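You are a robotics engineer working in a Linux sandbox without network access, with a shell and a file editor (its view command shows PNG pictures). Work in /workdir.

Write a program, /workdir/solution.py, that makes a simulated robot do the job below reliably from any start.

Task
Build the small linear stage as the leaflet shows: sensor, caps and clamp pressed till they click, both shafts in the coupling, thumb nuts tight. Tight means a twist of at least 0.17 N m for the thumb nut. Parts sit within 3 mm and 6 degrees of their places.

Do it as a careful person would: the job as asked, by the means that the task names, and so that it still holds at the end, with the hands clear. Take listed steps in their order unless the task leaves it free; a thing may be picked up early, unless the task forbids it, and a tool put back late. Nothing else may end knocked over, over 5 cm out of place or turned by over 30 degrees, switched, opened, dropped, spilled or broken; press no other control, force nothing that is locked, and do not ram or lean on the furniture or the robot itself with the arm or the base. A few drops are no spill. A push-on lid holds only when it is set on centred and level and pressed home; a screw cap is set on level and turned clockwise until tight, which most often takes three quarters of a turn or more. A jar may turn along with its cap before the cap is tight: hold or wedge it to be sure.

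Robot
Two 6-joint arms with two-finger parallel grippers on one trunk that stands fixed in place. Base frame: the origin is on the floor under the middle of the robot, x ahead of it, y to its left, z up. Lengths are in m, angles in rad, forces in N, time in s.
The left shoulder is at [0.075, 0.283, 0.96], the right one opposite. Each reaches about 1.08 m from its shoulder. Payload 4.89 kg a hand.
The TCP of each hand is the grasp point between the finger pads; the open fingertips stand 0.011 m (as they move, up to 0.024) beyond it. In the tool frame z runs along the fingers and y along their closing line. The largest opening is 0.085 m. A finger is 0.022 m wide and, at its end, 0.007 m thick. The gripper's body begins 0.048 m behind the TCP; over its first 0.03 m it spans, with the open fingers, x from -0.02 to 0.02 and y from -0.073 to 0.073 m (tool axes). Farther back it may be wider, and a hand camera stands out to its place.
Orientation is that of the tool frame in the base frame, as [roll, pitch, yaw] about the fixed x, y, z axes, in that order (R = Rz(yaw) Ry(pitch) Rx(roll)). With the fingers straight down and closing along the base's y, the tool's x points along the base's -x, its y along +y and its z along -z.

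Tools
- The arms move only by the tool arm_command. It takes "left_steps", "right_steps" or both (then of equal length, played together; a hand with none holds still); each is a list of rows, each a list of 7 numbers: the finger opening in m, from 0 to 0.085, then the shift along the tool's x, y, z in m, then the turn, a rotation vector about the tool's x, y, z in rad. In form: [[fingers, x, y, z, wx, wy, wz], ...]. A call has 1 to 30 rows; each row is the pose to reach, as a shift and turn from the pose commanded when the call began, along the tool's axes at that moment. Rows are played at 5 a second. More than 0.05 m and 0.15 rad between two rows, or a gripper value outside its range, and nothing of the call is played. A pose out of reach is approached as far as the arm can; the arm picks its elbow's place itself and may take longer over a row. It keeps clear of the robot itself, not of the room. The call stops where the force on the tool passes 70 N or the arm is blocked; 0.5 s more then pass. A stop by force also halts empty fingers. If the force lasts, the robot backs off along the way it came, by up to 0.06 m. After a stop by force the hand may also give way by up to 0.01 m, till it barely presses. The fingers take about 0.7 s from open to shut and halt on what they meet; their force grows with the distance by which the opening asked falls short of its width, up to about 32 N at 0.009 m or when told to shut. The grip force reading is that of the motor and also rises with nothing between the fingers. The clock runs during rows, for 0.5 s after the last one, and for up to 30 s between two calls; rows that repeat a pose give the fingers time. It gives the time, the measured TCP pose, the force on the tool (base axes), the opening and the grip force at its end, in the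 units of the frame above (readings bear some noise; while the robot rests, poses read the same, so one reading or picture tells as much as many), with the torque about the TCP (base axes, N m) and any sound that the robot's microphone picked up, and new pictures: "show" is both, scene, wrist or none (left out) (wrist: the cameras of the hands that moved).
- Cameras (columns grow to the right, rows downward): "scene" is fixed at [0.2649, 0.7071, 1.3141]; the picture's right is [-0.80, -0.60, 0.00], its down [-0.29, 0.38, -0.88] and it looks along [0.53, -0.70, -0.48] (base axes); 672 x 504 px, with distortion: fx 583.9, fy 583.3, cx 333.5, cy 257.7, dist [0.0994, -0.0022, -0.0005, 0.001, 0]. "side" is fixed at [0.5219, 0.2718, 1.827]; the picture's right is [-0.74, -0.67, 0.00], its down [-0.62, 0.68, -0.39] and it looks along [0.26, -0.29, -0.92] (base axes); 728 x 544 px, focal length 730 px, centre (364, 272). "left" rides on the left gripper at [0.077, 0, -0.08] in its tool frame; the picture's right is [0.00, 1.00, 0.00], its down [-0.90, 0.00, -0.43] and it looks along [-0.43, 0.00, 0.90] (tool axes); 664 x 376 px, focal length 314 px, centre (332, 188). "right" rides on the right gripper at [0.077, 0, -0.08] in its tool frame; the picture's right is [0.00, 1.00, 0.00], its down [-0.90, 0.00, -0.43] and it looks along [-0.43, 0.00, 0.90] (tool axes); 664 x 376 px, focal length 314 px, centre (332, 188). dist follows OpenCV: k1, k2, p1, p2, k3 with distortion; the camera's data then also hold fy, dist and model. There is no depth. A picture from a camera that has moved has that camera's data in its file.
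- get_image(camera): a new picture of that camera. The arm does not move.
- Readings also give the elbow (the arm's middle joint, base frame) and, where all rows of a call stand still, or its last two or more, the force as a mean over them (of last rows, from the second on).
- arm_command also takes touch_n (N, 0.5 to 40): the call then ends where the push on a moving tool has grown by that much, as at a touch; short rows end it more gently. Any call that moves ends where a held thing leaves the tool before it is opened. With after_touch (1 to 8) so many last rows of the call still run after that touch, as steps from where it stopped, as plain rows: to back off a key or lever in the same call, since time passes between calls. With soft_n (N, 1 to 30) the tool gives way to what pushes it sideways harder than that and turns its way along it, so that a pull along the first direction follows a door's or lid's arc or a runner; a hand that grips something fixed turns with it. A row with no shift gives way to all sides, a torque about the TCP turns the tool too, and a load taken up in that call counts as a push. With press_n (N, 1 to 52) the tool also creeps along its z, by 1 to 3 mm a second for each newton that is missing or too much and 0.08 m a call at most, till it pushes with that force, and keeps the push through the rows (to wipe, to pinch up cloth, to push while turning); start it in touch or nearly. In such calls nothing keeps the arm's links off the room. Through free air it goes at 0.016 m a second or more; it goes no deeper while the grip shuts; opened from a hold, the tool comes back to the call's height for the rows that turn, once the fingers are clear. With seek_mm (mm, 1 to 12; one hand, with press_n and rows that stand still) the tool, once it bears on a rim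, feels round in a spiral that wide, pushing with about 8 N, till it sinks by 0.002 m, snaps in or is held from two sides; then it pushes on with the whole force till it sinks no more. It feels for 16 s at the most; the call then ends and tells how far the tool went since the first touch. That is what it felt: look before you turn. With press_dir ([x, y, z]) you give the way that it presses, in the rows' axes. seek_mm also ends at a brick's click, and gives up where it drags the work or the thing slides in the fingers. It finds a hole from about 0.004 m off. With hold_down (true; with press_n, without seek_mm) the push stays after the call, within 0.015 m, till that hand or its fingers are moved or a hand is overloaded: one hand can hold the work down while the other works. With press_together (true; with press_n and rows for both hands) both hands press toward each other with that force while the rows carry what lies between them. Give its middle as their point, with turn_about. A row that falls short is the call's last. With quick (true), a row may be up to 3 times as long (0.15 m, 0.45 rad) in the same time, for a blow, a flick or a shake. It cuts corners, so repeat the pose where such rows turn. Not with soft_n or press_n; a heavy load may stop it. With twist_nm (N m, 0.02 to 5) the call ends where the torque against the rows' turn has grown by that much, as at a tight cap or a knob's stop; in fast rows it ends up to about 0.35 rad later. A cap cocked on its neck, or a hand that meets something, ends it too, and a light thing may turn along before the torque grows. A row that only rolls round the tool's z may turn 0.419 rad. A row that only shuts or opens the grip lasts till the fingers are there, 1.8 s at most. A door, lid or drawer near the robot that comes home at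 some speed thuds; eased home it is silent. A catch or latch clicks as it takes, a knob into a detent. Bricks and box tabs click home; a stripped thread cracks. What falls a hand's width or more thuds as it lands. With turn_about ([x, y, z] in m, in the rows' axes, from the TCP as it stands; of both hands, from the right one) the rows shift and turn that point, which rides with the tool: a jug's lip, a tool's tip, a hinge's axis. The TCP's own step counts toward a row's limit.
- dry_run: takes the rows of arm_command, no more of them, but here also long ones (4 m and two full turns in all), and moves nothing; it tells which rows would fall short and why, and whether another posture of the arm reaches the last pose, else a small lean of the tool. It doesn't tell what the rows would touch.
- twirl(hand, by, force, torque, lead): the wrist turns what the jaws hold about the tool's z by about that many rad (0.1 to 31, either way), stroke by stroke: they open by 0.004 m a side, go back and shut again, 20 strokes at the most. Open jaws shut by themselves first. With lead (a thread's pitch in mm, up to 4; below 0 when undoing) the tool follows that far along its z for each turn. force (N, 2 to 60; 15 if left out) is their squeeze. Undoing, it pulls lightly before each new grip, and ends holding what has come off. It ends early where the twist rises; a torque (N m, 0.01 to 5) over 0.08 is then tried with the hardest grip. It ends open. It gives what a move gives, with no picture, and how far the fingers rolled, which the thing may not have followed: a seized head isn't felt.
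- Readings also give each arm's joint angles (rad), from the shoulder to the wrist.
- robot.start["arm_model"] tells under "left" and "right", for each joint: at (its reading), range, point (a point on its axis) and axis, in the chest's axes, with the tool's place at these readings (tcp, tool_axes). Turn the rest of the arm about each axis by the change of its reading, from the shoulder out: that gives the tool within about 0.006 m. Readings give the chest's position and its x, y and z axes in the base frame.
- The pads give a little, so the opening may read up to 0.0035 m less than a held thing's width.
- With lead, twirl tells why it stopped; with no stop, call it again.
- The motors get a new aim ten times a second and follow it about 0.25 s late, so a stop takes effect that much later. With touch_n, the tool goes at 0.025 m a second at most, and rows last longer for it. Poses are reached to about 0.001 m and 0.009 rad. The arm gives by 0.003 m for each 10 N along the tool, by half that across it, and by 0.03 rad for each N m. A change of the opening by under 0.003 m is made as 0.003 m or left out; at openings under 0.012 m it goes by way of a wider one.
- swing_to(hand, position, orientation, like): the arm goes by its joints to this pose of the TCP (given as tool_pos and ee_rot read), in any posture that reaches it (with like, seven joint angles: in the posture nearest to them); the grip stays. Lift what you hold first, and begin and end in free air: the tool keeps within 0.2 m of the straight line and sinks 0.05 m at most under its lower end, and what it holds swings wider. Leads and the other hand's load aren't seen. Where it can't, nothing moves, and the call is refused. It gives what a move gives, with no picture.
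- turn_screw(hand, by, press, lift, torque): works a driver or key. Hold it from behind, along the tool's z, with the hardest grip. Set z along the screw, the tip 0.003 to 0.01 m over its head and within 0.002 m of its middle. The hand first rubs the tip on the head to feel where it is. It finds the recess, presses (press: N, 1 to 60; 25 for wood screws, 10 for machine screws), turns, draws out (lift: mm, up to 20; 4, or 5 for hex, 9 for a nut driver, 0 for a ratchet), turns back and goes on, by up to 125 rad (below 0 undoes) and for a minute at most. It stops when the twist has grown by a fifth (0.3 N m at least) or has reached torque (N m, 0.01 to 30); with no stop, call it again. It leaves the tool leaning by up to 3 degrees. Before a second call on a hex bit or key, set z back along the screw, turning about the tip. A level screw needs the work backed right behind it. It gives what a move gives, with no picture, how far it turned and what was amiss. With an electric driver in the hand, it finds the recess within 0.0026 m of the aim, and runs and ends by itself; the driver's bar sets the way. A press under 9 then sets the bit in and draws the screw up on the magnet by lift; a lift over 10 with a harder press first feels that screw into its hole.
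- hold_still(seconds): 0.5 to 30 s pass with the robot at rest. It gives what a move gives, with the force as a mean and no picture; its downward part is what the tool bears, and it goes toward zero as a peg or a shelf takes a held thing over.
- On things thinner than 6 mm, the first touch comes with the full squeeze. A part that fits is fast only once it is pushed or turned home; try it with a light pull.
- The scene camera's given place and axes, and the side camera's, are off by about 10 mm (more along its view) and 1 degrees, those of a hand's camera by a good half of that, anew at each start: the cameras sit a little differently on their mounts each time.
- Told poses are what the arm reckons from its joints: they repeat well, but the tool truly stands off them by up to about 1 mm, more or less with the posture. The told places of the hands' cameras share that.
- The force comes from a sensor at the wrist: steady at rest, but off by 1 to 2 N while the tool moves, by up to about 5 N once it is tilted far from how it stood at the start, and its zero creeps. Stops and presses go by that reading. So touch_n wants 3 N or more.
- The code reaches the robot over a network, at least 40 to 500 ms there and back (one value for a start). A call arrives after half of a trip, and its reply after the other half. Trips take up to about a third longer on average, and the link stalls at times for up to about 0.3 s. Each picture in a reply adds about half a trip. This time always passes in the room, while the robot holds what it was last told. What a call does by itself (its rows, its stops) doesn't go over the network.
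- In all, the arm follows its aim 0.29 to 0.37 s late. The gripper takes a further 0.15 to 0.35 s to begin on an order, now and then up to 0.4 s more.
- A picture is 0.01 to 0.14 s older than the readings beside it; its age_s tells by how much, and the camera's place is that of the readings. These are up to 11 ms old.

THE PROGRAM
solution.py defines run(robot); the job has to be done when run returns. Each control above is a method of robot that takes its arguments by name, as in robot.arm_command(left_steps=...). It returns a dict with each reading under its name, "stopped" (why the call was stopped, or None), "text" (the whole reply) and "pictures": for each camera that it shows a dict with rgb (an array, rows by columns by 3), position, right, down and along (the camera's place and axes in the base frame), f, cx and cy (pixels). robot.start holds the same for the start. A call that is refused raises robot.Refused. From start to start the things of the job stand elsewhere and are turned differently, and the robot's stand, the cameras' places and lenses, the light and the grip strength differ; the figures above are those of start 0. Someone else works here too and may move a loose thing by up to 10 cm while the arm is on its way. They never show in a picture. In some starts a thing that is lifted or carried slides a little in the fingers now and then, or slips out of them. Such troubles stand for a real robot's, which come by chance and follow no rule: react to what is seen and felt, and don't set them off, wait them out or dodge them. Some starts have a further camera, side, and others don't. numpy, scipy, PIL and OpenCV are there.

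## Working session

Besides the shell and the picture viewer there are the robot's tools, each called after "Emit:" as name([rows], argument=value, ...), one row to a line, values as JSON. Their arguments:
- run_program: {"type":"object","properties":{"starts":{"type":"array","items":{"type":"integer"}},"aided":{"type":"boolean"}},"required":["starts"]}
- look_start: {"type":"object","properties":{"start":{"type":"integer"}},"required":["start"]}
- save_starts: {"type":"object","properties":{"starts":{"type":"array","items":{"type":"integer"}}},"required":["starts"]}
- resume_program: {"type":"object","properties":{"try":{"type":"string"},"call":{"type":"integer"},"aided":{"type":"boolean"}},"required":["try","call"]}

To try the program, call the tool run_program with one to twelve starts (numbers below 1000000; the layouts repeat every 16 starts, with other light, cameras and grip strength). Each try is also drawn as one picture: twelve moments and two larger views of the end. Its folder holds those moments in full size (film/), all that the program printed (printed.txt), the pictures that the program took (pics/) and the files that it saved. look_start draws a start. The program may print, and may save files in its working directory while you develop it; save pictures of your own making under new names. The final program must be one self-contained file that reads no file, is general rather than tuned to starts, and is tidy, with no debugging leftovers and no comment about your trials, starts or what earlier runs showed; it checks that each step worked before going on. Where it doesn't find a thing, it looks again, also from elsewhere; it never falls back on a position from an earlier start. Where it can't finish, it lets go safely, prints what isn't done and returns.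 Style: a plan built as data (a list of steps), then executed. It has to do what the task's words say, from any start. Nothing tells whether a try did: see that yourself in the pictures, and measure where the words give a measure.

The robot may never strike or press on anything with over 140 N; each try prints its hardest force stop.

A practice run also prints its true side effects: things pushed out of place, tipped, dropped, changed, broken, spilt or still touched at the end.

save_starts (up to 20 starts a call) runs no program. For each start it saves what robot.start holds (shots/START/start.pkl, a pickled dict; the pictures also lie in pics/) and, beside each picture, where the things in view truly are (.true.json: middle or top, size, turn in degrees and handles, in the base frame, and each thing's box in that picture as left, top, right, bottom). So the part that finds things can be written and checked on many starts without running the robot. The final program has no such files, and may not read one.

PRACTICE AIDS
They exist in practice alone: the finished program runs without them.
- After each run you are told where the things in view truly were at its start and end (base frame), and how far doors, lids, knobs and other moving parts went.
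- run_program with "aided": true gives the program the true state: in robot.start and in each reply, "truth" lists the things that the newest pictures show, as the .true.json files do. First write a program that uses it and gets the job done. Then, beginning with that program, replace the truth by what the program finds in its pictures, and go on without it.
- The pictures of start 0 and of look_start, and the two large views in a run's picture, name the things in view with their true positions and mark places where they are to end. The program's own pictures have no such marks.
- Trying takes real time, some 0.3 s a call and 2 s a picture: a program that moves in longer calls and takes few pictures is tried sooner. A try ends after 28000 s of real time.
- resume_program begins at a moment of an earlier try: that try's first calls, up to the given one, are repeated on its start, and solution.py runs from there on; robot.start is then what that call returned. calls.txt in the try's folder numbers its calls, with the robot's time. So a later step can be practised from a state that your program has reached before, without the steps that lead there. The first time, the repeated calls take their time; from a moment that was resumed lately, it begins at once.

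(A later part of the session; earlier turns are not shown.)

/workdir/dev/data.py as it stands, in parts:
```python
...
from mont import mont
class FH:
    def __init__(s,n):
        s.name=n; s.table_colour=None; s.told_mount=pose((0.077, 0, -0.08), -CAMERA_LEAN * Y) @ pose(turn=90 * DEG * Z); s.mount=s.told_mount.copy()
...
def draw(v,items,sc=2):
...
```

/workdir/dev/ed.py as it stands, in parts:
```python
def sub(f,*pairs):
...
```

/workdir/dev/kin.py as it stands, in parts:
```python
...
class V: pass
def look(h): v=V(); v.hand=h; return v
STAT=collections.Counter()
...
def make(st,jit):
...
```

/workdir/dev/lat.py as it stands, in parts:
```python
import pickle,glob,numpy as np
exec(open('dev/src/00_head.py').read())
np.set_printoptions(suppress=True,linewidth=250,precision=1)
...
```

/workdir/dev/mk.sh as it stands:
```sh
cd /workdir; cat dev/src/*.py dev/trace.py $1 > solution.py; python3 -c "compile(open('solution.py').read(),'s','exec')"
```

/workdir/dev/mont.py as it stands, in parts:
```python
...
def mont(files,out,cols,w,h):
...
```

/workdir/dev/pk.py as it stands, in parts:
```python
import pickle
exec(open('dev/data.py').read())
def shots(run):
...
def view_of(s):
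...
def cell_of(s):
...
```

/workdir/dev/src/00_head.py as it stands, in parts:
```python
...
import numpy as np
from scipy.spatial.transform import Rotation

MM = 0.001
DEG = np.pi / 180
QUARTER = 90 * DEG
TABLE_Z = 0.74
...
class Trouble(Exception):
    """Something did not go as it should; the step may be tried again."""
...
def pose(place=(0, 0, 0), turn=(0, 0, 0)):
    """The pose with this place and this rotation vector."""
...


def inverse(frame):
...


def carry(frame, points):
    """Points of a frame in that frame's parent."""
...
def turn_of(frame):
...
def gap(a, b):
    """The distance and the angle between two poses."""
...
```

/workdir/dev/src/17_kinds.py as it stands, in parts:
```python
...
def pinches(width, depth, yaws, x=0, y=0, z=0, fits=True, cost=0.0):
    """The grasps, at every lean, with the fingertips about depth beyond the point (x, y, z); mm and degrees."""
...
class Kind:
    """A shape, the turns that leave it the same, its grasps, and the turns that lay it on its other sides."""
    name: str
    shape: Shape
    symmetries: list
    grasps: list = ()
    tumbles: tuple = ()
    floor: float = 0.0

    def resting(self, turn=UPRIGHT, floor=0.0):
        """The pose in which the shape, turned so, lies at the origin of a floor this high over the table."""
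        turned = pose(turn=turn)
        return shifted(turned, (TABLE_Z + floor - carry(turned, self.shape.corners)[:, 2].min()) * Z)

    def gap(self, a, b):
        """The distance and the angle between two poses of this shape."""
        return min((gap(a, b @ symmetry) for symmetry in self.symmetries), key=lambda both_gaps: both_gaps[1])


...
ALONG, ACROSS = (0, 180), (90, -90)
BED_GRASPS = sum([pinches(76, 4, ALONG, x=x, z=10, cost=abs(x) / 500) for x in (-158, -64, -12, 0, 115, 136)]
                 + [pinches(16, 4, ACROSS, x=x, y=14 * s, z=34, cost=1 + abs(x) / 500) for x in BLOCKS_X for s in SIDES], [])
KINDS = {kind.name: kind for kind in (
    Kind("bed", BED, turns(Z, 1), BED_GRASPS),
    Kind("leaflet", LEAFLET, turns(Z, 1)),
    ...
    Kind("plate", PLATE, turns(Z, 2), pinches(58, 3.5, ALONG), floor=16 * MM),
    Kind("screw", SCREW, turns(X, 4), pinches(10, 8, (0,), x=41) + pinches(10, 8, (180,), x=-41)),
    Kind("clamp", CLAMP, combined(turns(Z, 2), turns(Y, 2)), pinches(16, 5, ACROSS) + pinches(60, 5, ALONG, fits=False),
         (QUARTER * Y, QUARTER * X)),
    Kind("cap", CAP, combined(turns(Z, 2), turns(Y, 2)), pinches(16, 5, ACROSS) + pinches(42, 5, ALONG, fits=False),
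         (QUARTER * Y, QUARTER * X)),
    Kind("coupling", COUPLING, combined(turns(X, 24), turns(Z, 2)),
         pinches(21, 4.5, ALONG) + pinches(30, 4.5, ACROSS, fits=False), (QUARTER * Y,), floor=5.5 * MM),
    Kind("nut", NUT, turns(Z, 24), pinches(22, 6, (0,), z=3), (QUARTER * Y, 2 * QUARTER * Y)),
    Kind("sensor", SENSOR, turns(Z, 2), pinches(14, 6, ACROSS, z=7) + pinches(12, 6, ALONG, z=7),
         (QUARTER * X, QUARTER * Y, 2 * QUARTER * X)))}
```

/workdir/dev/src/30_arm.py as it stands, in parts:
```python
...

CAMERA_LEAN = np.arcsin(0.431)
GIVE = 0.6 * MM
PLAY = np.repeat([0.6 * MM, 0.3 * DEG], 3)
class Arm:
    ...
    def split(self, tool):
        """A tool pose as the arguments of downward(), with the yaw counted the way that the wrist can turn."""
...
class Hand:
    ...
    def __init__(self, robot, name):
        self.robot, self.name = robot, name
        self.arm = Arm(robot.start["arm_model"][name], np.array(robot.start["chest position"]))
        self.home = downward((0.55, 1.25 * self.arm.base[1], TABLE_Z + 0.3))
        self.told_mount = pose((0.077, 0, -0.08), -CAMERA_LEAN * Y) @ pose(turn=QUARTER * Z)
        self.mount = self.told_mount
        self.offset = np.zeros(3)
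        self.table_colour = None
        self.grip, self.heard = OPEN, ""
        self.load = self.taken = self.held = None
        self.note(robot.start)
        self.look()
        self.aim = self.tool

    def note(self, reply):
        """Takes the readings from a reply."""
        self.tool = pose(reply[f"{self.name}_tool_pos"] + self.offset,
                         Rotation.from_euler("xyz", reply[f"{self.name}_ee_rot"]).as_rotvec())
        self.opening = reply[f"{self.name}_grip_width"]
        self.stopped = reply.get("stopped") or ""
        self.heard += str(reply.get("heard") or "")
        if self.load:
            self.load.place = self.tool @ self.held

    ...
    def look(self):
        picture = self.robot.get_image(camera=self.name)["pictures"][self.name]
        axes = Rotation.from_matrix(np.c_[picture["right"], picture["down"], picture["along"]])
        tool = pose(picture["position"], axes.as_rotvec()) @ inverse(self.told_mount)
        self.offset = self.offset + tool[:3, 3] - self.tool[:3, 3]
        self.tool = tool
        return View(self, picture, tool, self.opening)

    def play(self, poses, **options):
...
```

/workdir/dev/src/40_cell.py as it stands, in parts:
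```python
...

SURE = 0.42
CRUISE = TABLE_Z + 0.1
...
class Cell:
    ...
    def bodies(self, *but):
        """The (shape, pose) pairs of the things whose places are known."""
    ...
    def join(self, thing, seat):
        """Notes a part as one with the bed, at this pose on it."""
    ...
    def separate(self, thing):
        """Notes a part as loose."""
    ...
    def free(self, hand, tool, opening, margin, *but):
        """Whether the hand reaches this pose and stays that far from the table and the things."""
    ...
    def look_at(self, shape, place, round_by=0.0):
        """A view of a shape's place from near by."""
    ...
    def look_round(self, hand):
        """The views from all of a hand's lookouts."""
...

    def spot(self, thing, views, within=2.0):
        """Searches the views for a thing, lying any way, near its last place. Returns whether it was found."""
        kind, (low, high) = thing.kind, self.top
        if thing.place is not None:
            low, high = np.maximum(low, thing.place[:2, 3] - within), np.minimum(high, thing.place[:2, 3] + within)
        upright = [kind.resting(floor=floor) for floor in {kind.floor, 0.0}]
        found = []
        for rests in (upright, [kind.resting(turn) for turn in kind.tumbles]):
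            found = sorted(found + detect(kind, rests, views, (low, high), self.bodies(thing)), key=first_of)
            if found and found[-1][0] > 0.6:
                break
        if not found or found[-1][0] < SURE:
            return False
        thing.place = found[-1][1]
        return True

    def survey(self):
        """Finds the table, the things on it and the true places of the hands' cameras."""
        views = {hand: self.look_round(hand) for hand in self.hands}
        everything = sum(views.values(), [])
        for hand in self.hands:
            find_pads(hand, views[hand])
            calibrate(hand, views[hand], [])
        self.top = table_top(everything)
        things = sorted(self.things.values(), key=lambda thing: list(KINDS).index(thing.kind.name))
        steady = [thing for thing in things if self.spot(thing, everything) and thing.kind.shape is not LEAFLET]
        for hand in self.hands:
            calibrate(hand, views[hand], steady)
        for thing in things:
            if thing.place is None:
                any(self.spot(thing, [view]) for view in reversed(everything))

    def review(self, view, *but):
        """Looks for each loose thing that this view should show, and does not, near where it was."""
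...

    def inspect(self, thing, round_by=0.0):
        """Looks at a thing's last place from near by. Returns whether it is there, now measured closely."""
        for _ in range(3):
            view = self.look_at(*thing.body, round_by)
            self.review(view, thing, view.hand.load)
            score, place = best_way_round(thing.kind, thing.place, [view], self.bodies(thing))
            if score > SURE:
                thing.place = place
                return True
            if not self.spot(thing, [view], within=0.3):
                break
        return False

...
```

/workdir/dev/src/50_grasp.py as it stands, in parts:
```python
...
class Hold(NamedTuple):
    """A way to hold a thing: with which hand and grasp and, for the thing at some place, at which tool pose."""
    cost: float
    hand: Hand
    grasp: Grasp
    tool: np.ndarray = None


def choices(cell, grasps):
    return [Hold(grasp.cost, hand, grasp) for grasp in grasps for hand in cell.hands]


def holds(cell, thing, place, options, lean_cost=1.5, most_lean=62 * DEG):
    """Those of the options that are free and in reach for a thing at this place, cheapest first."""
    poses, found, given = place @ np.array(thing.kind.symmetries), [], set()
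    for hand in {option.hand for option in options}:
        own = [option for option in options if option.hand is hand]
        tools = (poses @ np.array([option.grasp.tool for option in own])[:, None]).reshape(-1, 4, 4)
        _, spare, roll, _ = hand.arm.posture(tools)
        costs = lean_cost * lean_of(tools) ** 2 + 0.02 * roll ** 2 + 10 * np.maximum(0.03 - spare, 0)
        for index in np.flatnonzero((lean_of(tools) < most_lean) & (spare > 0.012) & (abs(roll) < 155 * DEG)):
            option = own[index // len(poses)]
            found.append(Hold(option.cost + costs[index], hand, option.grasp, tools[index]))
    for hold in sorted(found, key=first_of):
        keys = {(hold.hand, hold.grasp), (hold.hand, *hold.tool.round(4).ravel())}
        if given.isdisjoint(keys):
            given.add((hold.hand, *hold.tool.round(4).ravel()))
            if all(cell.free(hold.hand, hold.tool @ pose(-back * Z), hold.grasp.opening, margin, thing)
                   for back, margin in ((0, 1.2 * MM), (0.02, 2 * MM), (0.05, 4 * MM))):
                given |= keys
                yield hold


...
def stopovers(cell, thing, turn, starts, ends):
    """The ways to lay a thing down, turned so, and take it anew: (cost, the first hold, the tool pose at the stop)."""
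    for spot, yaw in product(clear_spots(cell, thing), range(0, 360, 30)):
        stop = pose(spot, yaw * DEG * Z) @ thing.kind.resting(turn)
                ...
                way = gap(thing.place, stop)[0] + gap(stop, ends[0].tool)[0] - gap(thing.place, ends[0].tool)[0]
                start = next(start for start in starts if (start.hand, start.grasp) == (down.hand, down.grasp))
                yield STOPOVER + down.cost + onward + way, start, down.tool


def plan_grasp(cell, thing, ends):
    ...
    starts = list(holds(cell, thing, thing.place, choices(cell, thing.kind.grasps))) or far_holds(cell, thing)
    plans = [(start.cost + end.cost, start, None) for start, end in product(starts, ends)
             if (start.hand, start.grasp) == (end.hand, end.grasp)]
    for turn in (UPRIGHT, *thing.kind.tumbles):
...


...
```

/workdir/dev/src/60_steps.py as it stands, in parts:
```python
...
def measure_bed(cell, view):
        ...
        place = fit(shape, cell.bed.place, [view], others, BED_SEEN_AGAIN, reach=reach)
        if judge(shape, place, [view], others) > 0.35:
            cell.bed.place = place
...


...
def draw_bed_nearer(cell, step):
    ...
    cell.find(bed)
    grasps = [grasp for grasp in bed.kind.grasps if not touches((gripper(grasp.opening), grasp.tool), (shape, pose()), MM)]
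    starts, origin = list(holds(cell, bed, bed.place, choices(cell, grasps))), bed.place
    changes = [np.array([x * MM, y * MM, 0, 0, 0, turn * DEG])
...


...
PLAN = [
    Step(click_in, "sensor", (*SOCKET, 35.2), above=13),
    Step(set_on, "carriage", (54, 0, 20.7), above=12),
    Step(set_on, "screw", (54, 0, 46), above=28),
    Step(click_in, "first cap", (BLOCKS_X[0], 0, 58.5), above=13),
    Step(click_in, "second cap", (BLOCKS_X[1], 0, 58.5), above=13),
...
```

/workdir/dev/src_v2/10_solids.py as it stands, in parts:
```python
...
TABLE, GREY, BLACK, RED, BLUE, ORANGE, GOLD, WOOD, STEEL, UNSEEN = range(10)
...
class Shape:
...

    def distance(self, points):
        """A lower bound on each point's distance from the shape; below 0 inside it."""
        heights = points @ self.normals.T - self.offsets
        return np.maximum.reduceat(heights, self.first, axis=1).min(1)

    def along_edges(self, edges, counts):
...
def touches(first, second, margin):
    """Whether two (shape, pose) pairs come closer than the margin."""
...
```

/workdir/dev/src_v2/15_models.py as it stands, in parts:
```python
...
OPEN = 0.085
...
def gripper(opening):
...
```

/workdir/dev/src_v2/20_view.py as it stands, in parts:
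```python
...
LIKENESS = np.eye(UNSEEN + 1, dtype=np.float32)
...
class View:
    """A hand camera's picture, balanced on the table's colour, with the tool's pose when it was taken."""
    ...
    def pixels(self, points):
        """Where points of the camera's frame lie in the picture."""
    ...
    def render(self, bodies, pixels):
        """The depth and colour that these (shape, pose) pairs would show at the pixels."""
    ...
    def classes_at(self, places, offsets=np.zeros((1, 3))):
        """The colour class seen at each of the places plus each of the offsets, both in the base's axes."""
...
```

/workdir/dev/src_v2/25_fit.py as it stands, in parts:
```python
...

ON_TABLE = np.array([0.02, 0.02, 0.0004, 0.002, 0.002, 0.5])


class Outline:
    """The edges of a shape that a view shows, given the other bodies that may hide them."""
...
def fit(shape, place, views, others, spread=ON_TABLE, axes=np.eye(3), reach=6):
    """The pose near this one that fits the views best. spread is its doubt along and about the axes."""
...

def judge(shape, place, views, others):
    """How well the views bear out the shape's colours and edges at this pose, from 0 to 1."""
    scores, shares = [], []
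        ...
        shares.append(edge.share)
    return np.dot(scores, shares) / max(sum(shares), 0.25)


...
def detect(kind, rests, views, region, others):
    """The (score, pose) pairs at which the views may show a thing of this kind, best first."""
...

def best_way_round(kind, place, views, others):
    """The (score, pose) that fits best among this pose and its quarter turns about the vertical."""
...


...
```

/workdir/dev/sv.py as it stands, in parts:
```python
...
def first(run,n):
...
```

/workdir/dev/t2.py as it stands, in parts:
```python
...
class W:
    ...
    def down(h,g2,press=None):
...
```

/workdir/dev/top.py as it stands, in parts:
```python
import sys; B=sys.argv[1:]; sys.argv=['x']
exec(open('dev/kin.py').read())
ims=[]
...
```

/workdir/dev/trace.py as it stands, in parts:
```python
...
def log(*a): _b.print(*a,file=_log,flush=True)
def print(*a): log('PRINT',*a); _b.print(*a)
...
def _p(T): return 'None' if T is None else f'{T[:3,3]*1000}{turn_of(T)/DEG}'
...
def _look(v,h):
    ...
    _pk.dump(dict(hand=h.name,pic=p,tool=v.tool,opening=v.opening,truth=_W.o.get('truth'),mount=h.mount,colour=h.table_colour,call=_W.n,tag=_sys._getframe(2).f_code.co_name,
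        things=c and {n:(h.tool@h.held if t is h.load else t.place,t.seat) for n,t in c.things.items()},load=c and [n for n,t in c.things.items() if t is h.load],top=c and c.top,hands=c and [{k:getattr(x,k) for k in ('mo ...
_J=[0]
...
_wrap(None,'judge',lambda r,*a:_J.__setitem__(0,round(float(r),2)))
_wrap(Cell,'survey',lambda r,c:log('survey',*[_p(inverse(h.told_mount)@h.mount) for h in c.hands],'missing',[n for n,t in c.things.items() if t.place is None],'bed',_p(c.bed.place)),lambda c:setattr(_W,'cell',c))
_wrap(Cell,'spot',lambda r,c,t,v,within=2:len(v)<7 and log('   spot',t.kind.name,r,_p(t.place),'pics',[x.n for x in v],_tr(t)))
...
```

View /workdir/dev/m1.png

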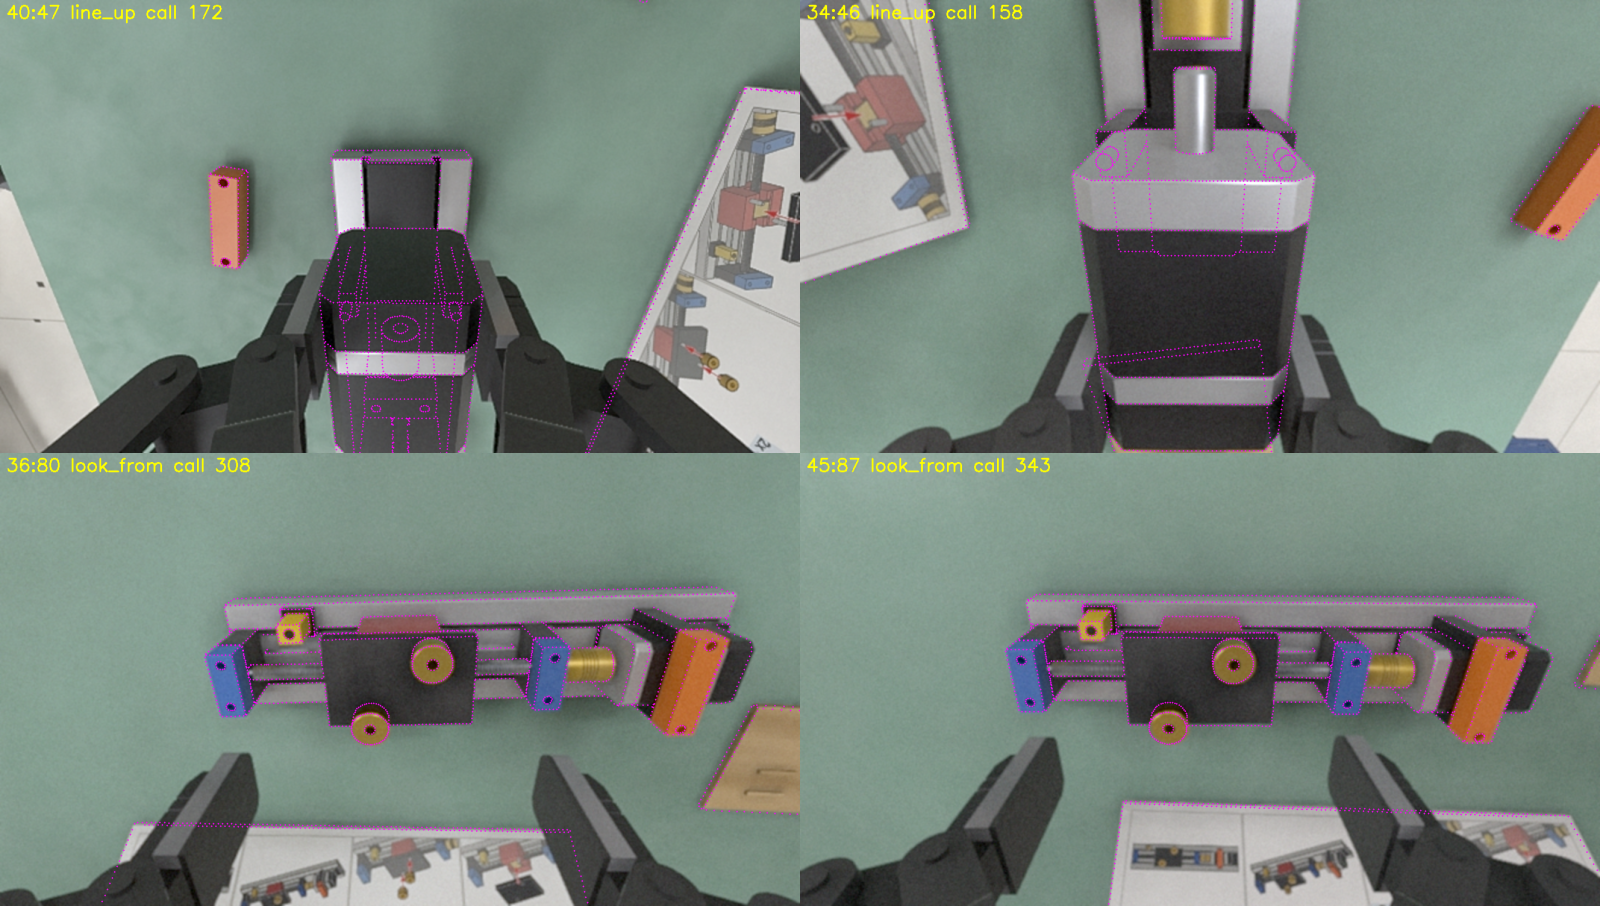

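```bash
cd /workdir; cat > /tmp/e.py <<'EOF'
exec(open('dev/ed.py').read())
sub('30_arm.py',('CAMERA_LEAN = np.arcsin(0.431)\n',''),('''        self.told_mount = pose((0.077, 0, -0.08), -CAMERA_LEAN * Y) @ pose(turn=QUARTER * Z)
        self.mount = self.told_mount
        self.offset = np.zeros(3)
        self.table_colour = None
''','''        self.mount = self.table_colour = None
'''),('''reply[f"{self.name}_tool_pos"] + self.offset,
                         Rotation''','''reply[f"{self.name}_tool_pos"], Rotation'''),
('''        axes = Rotation.from_matrix(np.c_[picture["right"], picture["down"], picture["along"]])
        tool = pose(picture["position"], axes.as_rotvec()) @ inverse(self.told_mount)
        self.offset = self.offset + tool[:3, 3] - self.tool[:3, 3]
        self.tool = tool
        return View(self, picture, tool, self.opening)
''','''        if self.mount is None:
            axes = Rotation.from_matrix(np.c_[picture["right"], picture["down"], picture["along"]])
            self.mount = inverse(self.tool) @ pose(picture["position"], axes.as_rotvec())
        return View(self, picture, self.tool, self.opening)
'''))
sub('25_fit.py',('''def judge(shape, place, views, others):
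    """How well the views bear out the shape's colours and edges at this pose, from 0 to 1."""''','''def judge(shape, place, views, others, enough=0.25):
    """How well the views bear out the shape at this pose, from 0 to 1; less if they do not show enough of it."""'''),('max(sum(shares), 0.25)','max(sum(shares), enough)'),
('ON_TABLE = np.array([0.02, 0.02, 0.0004, 0.002, 0.002, 0.5])\n','ON_TABLE = np.array([0.02, 0.02, 0.0004, 0.002, 0.002, 0.5])\nANY_WAY = np.repeat([0.01, 0.3], 3)\nVOXEL = 2.5 * MM\n'),
('def best_way_round(','''def evidence(colours, points, views, others):
    """How much the views speak for an unknown thing of each of these colours at each of the points."""
    total = np.zeros((len(colours), len(points)), np.float32)
    for view in views:
        ahead, seen = carry(inverse(view.camera), points), view.classes_at(points)[:, 0]
        rows = (np.c_[np.arange(0, view.size[0], 2), np.full(view.size[0] // 2, row)] for row in range(0, view.size[1], 2))
        depth, known = map(np.array, zip(*[view.render(others, row + 0.5) for row in rows]))
        column, row = (np.clip(view.pixels(ahead) + 0.5, 0, view.size - 1) // 2).astype(int).T
        shown = (seen != UNSEEN) & (depth[row, column] > ahead[:, 2])
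        total += shown * (LIKENESS[colours][:, seen] * (2 - LIKENESS[known[row, column], seen]) - 1)
    return total


def detect_fallen(kind, views, region, others):
    """The (score, pose) pairs at which views from several sides may show a thing that lies on or against others."""
    random, shape = np.random.default_rng(0), kind.shape
    points, colours = shape.skin(random, 120)
    colours, layers = np.unique(colours, return_inverse=True)
    low, high = np.r_[region[0], TABLE_Z - VOXEL], np.r_[region[1], TABLE_Z + 0.13]
    grid = np.stack(np.meshgrid(*map(np.arange, low, high, [VOXEL] * 3), indexing="ij"), -1).astype(np.float32)
    worth = evidence(colours, grid.reshape(-1, 3), views, others).reshape(-1, *grid.shape[:3])
    worth[..., 0] = -len(views)
    worth = gaussian_filter(worth, (0, 0.7, 0.7, 0.7))

    def scores(places, turns, used):
        spots = (places[:, None] + np.einsum("nij,pj->npi", turns.as_matrix(), points[:used]) - low) / VOXEL + 0.5
        return worth[(layers[:used, None], *np.clip(spots, 0, np.array(grid.shape[:3]) - 1).astype(int).T)].mean(0)

    chance = np.maximum(worth.reshape(len(colours), -1), 0).astype(float) ** 4 + 1e-12
    anchors = [random.choice(np.flatnonzero(layers == layer), 30000) for layer in range(len(colours))]
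    seeds = [random.choice(len(odds), 30000, p=odds / odds.sum()) for odds in chance]
    turns = Rotation.random(30000 * len(colours), random)
    places = grid.reshape(-1, 3)[np.ravel(seeds)] - turns.apply(points[np.ravel(anchors)])
    best = np.argsort(-scores(places, turns, 40))[:200]
    for size in np.geomspace(7 * MM, 0.7 * MM, 40):
        copies = np.repeat(best, 12)
        change = random.normal(0, size, (len(copies), 6)) * (np.arange(len(copies)) % 12 / 11)[:, None]
        places = places[copies] + change[:, :3]
        turns = turns[copies] * Rotation.from_rotvec(change[:, 3:] / np.sqrt(points.var(0).sum() - points.var(0)))
        score = scores(places, turns, len(points)).reshape(-1, 12)
        best = (12 * np.arange(len(score)) + score.argmax(1))[np.argsort(-score.max(1))]
    distinct = []
    for place in (pose(places[index], turns[index].as_rotvec()) for index in best):
        if all(np.greater(kind.gap(place, other), (5 * MM, 15 * DEG)).any() for other in distinct):
            distinct.append(place)
    for kept, reach in ((40, 8), (8, 6), (3, 4)):
        fitted = [fit(shape, place, views, others, ANY_WAY, reach=reach) for place in distinct[:kept]]
        found = sorted([(judge(shape, place, views, others), place) for place in fitted], key=first_of, reverse=True)
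        distinct = [place for _, place in found]
    return found


def best_way_round('''))
sub('00_head.py',('from scipy.spatial','from scipy.ndimage import gaussian_filter\nfrom scipy.spatial'))
sub('10_solids.py',('''    def distance(self, points):
        """A lower bound on each point's distance from the shape; below 0 inside it."""
        heights = points @ self.normals.T - self.offsets
        return np.maximum.reduceat(heights, self.first, axis=1).min(1)
''','''    def distances(self, points):
        """A lower bound on each point's distance from each prism; below 0 inside it."""
        return np.maximum.reduceat(points @ self.normals.T - self.offsets, self.first, axis=1)

    def distance(self, points):
        return self.distances(points).min(1)

    def skin(self, random, count):
        """So many points just under the surface, and their colours."""
        points = random.uniform(self.low, self.high, (40 * count, 3))
        points = points[abs(self.distance(points) + MM) < MM][:count]
        return points, self.colours[self.distances(points).argmin(1)]
'''))
s=open('dev/src/40_cell.py').read()
a=s.index('    def spot('); b=s.index('    def survey('); c=s.index('    def inspect(')
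s=s[:a]+'''    def spot(self, thing, views, within=2.0):
        """Searches the views for a thing, lying any way, near its last place. Returns whether it was found."""
        kind, others = thing.kind, self.bodies(thing)

        def region(reach):
            return self.top if thing.place is None else np.clip(thing.place[:2, 3] + [[-reach], [reach]], *self.top)

        found = [(SURE, None)] + detect(kind, [kind.resting(floor=floor) for floor in {kind.floor, 0.0}], views,
                                        region(within), others)
        if max(found, key=first_of)[0] < PLAIN:
            found += detect(kind, [kind.resting(turn) for turn in kind.tumbles], views, region(within), others)
        if max(found, key=first_of)[0] < PLAIN and len(views) > 1 and thing.place is not None and thing is not self.bed:
            fallen = detect_fallen(kind, views, region(0.17 + kind.shape.radius), others)
            found += [(score - 0.06, place) for score, place in fallen]
        _, place = max(found, key=first_of)
        if place is not None:
            thing.place = place
        return place is not None

'''+s[b:c]+'''    def inspect(self, thing):
        """Looks for a thing at its last place from near by, and from three sides if in doubt. Returns whether it was found."""
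        for _ in range(3):
            last, views = thing.place, []
            for turn in (0, 70, -70):
                views.append(self.look_at(*thing.body, turn * DEG))
                self.review(views[-1], thing, views[-1].hand.load)
                score, place = best_way_round(thing.kind, last, views, self.bodies(thing))
                if score > PLAIN:
                    thing.place = place
                    return True
            if not self.spot(thing, views, within=0.3):
                break
            if gap(last, thing.place)[0] < 0.03:
                return True
        return False

    def find(self, thing):
        """Finds a loose thing: where it was last, else from the lookouts."""
        if thing.place is None or not self.inspect(thing):
            if not any(self.spot(thing, self.look_round(hand)) and self.inspect(thing) for hand in self.lookers):
                raise Trouble(f"the {thing.kind.name} is nowhere to be seen")


'''
open('dev/src/40_cell.py','w').write(s.replace('SURE = 0.42','SURE, PLAIN = 0.4, 0.6'))
sub('60_steps.py',('if judge(shape, place, [view], others) > 0.35:','if judge(shape, place, [view], others, enough=0.08) > 0.38:'))
d=open('dev/data.py').read().replace("class FH:","CAMERA_LEAN=np.arcsin(.431)\nclass FH:"); open('dev/data.py','w').write(d)
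t=open('dev/trace.py').read().replace("'mount','offset',","'mount',").replace("_p(inverse(h.told_mount)@h.mount)","_p(inverse(pose((.077,0,-.08),-np.arcsin(.431)*Y)@pose(turn=QUARTER*Z))@h.mount)"); open('dev/trace.py','w').write(t)
EOF
python3 /tmp/e.py; cat > /tmp/d5.py <<'EOF'
import sys,re,collections; sys.argv=['x']
exec(open('dev/pk.py').read())
S=shots('014_start41'); c=cell_of(S[40]); t=c.things['screw']; V=[view_of(S[i]) for i in (38,39,40)]
t0=time.time(); print(c.spot(t,V,.3),t.place[:3,3],turn_of(t.place)/DEG,judge(*t.body,V,c.bodies(t)),time.time()-t0)
mont([draw(v,[t.body]) for v in V[:2]],'dev/m1.png',2,800,453)
D=collections.defaultdict(list)
for r in sorted(glob.glob('runs/014*')):
    if r[-2:] in('38','41'): continue
    S=shots(r[5:])
    for l in open(r+'/log.txt'):
        m=re.search(r'inspect (\w+) True \[([^\]]*)\]\[([^\]]*)\] pic (\d+)',l)
        if m:
            s=S[int(m[4])]; c=cell_of(s); p=pose(np.array(m[2].split(),float)*MM,np.array(m[3].split(),float)*DEG)
            t=min((t for t in c.things.values() if t.kind.name==m[1] and t.place is not None),key=lambda t:gap(t.place,p))
            D[m[1]].append(judge(t.kind.shape,p,[view_of(s)],c.bodies(t)))
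for k,v in D.items(): print(k,np.sort(v)[:6],np.median(v).round(2),len(v))
EOF
OMP_NUM_THREADS=1 python3 /tmp/d5.py
```

```text
True [ 0.77 -0.18  0.76] [  12.53   67.05 -164.77] 0.47997082769123894 9.32472276687622
sensor [0.75 0.77 0.78 0.79 0.81 0.82] 0.84 13
carriage [0.75 0.77 0.78 0.79 0.8  0.83] 0.81 10
screw [0.54 0.54 0.55 0.56 0.58 0.58] 0.58 11
cap [0.72 0.8  0.84 0.86 0.86 0.87] 0.9 27
coupling [0.54 0.61 0.67 0.67 0.68 0.72] 0.72 13
motor [0.81 0.82 0.83 0.84 0.84 0.85] 0.87 18
clamp [0.88 0.89 0.89 0.9  0.91 0.91] 0.92 12
plate [0.85 0.89 0.91 0.91 0.91 0.91] 0.92 19
bed [0.66 0.67 0.68 0.69 0.69 0.71] 0.73 33
nut [0.51 0.74 0.76 0.77 0.78 0.79] 0.8 39
```

View /workdir/dev/m1.png

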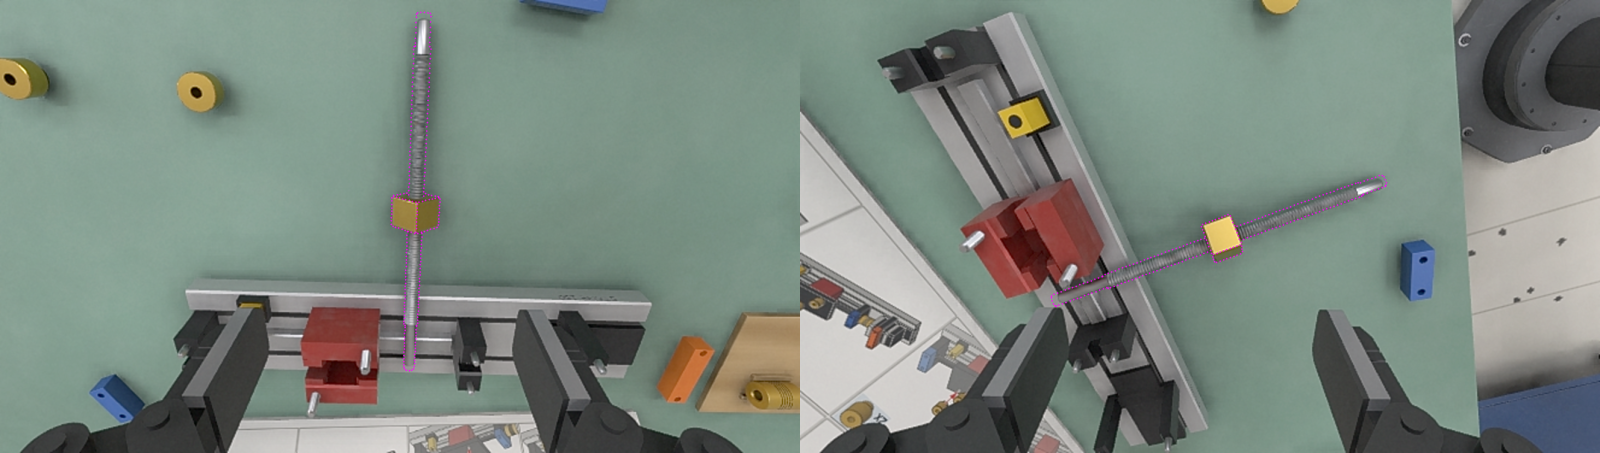

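```bash
cd /workdir; cat > /tmp/e.py <<'EOF'
exec(open('dev/ed.py').read())
sub('25_fit.py',('''    distinct = []
    for place in (pose(places[index], turns[index].as_rotvec()) for index in best):
        if all(np.greater(kind.gap(place, other), (5 * MM, 15 * DEG)).any() for other in distinct):
            distinct.append(place)
    for kept, reach in ((40, 8), (8, 6), (3, 4)):
        fitted = [fit(shape, place, views, others, ANY_WAY, reach=reach) for place in distinct[:kept]]
        found = sorted([(judge(shape, place, views, others), place) for place in fitted], key=first_of, reverse=True)
        distinct = [place for _, place in found]
    return found
''','''    return [pose(places[index], turns[index].as_rotvec()) for index in best]


def detect_fallen(kind, views, region, others):
    """The (score, pose) pairs at which views from several sides may show a thing that lies on or against others."""
    def refine(places, count, reach):
        distinct = []
        for place in places:
            if len(distinct) < count and all(np.greater(kind.gap(place, other), (4 * MM, 12 * DEG)).any() for other in distinct):
                distinct.append(place)
        fitted = [fit(kind.shape, place, views, others, ANY_WAY, reach=reach) for place in distinct]
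        return sorted(fitted, key=lambda place: -judge(kind.shape, place, views, others))

    best = refine(refine(fallen_candidates(kind.shape, views, region, others), 30, 8), 8, 6)
    flips = [best[0] @ pose(turn=turn) for turn in Rotation.create_group("O").as_rotvec()]
    return [(judge(kind.shape, place, views, others), place) for place in refine(refine(best[:3] + flips, 30, 6), 3, 4)]
'''),('''def detect_fallen(kind, views, region, others):
    """The (score, pose) pairs at which views from several sides may show a thing that lies on or against others."""
    random, shape = np.random.default_rng(0), kind.shape''','''def fallen_candidates(shape, views, region, others):
    """Poses of any tilt and height within a region, found by climbing toward the shape's colours; best first."""
    random = np.random.default_rng(0)'''))
sub('17_kinds.py',('''    """A shape, the turns that leave it the same, its grasps, and the turns that lay it on its other sides."""''',
'''    """A shape, the turns that leave it the same, its grasps, and the turns that lay it on its other sides.

    floor is the height of its place on the parts rest, and plain the score that a clear view of it exceeds.
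    """'''),('    floor: float = 0.0\n\n','    floor: float = 0.0\n    plain: float = 0.7\n\n'),
('turns(Z, 1), BED_GRASPS)','turns(Z, 1), BED_GRASPS, plain=0.58)'),('(180,), x=-41))','(180,), x=-41), plain=0.5)'),
('floor=5.5 * MM)','floor=5.5 * MM, plain=0.58)'),('pinches(60, 5,','pinches(60, 4,'),('pinches(42, 5,','pinches(42, 4,'),
('pinches(22, 6, (0,), z=3), (QUARTER * Y, 2 * QUARTER * Y))','pinches(22, 6, (0,), z=3) + pinches(22, 5, (0,), z=-1, fits=False, cost=0.3),\n         (QUARTER * Y, 2 * QUARTER * Y))'),
('pinches(14, 6, ACROSS, z=7) + pinches(12, 6, ALONG, z=7),\n','pinches(14, 6, ACROSS, z=7) + pinches(12, 6, ALONG, z=7)\n         + pinches(14, 1, ACROSS, fits=False, cost=0.3) + pinches(12, 1, ALONG, fits=False, cost=0.3),\n'))
s=open('dev/src/40_cell.py').read()
s=s.replace('SURE, PLAIN = 0.4, 0.6','SURE = 0.4').replace('[0] < PLAIN','[0] < kind.plain').replace('> PLAIN','> thing.kind.plain').replace('(score - 0.06, place)','(0.8 * score + 0.2 * SURE, place)')
open('dev/src/40_cell.py','w').write(s)
sub('50_grasp.py',('''    for hold in sorted(found, key=first_of):
        keys = {(hold.hand, hold.grasp), (hold.hand, *hold.tool.round(4).ravel())}
        if given.isdisjoint(keys):
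            given.add((hold.hand, *hold.tool.round(4).ravel()))
            if all(cell.free(hold.hand, hold.tool @ pose(-back * Z), hold.grasp.opening, margin, thing)
                   for back, margin in ((0, 1.2 * MM), (0.02, 2 * MM), (0.05, 4 * MM))):
                given |= keys
                yield hold
''','''    for hold in sorted(found, key=first_of):
        if hold.way not in given and has_room(cell, thing, hold):
            given.add(hold.way)
            yield hold
'''),('''    tool: np.ndarray = None

''','''    tool: np.ndarray = None

    @property
    def way(self):
        return self.hand, self.grasp

'''),('def holds(','''def has_room(cell, thing, hold):
    """Whether the hand can come to a hold and shut there without touching anything but the faces that it grips."""
    _, hand, grasp, tool = hold
    return all(cell.free(hand, tool @ pose(-back * Z), grasp.opening, margin, thing)
               for back, margin in ((0, 1.2 * MM), (0.02, 1.2 * MM), (0.05, 3 * MM))) and not any(
        touches((gripper(grasp.opening - shut), grasp.tool), (thing.kind.shape, pose()), MM) for shut in (0, 6 * MM))


def holds('''),('(start.hand, start.grasp) == (down.hand, down.grasp)','start.way == down.way'),('''for start, end in product(starts, ends)
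             if (start.hand, start.grasp) == (end.hand, end.grasp)]''','for start, end in product(starts, ends) if start.way == end.way]'))
sub('60_steps.py',('''    grasps = [grasp for grasp in bed.kind.grasps if not touches((gripper(grasp.opening), grasp.tool), (shape, pose()), MM)]
''',''),('choices(cell, grasps))), bed.place','choices(cell, bed.kind.grasps))), bed.place'))
k=open('dev/kin.py').read().replace("def look(h): v=V();","def look(h): v=V(); h.mount=FH('').mount;"); open('dev/kin.py','w').write(k)
EOF
python3 /tmp/e.py; cat > dev/tum.py <<'EOF'
# tumbled parts, kinematically: tum.py layout
import sys; B=sys.argv[1:]; sys.argv=['x']
exec(open('dev/kin.py').read())
c=make(int(B[0]),0); rng=np.random.default_rng(1)
for s in PLAN:
    t=c.things[s.part]
    if t.seat is not None: continue
    p0=t.place
    for turn in t.kind.tumbles*('second' not in s.part):
        c.separate(t); t.place=pose(p0[:3,3]*(1,1,0),rng.uniform(0,7)*Z)@t.kind.resting(turn); LOG=[]; t0=time.process_time()
        try: s.action(c,s)
        except Trouble as e: LOG.append(f'!!{e}')
        for h in c.hands: h.load=None; h.aim=h.tool=h.home; h.grip=h.opening=OPEN
        print(turn/DEG,*LOG,round(time.process_time()-t0),flush=True)
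    c.join(t,s.seat)
EOF
export OMP_NUM_THREADS=1; python3 dev/tum.py 3 > /tmp/k0 2>&1 & python3 dev/tum.py 13 > /tmp/k1 2>&1; wait; cat /tmp/k0 /tmp/k1
```

```text
Traceback (most recent call last):
  File "/workdir/dev/tum.py", line 11, in <module>
    try: s.action(c,s)
         ~~~~~~~~^^^^^
  File "dev/src/60_steps.py", line 189, in click_in
    for hand, place in approaches(cell, step):
                       ~~~~~~~~~~^^^^^^^^^^^^
  File "dev/src/60_steps.py", line 173, in approaches
    line_up(cell, hand, step, aside + step.offset)
    ~~~~~~~^^^^^^^^^^^^^^^^^^^^^^^^^^^^^^^^^^^^^^^
  File "dev/src/60_steps.py", line 114, in line_up
    if not measure_bed(cell, view):
           ~~~~~~~~~~~^^^^^^^^^^^^
  File "dev/src/60_steps.py", line 34, in measure_bed
    if judge(shape, place, [view], others, enough=0.08) > 0.38:
       ~~~~~^^^^^^^^^^^^^^^^^^^^^^^^^^^^^^^^^^^^^^^^^^^
TypeError: <lambda>() got an unexpected keyword argument 'enough'
Traceback (most recent call last):
  File "/workdir/dev/tum.py", line 11, in <module>
    try: s.action(c,s)
         ~~~~~~~~^^^^^
  File "dev/src/60_steps.py", line 189, in click_in
    for hand, place in approaches(cell, step):
                       ~~~~~~~~~~^^^^^^^^^^^^
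  File "dev/src/60_steps.py", line 173, in approaches
    line_up(cell, hand, step, aside + step.offset)
    ~~~~~~~^^^^^^^^^^^^^^^^^^^^^^^^^^^^^^^^^^^^^^^
  File "dev/src/60_steps.py", line 114, in line_up
    if not measure_bed(cell, view):
           ~~~~~~~~~~~^^^^^^^^^^^^
  File "dev/src/60_steps.py", line 34, in measure_bed
    if judge(shape, place, [view], others, enough=0.08) > 0.38:
       ~~~~~^^^^^^^^^^^^^^^^^^^^^^^^^^^^^^^^^^^^^^^^^^^
TypeError: <lambda>() got an unexpected keyword argument 'enough'
```

```bash
cd /workdir && ls dev dev/src && wc -l dev/src/*.py
```

```text
dev:
ba.py
cal2.py
col.npy
col.py
col2.py
collect.py
data.py
dims.py
e1.py
e2.py
ed.py
fing.py
kin.py
lat.py
lay.py
lg.sh
lib0.py
m1.png
m2.png
mk.sh
mont.py
mounts.pkl
o2.py
ortho.py
pk.py
pmodels.py
quiet.py
res.py
sharp.py
show.py
src
src_010
src_old
src_v2
sum.py
sv.py
t1.py
t2.py
top.py
trace.py
tum.py
v1.py
v2.py
v3.py
v4.py
v5.py
z1.py
z2.py

dev/src:
00_head.py
10_solids.py
15_models.py
17_kinds.py
20_view.py
25_fit.py
30_arm.py
40_cell.py
50_grasp.py
60_steps.py
   89 dev/src/00_head.py
  141 dev/src/10_solids.py
  103 dev/src/15_models.py
  108 dev/src/17_kinds.py
  117 dev/src/20_view.py
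  280 dev/src/25_fit.py
  152 dev/src/30_arm.py
  180 dev/src/40_cell.py
  205 dev/src/50_grasp.py
  336 dev/src/60_steps.py
 1711 total
```

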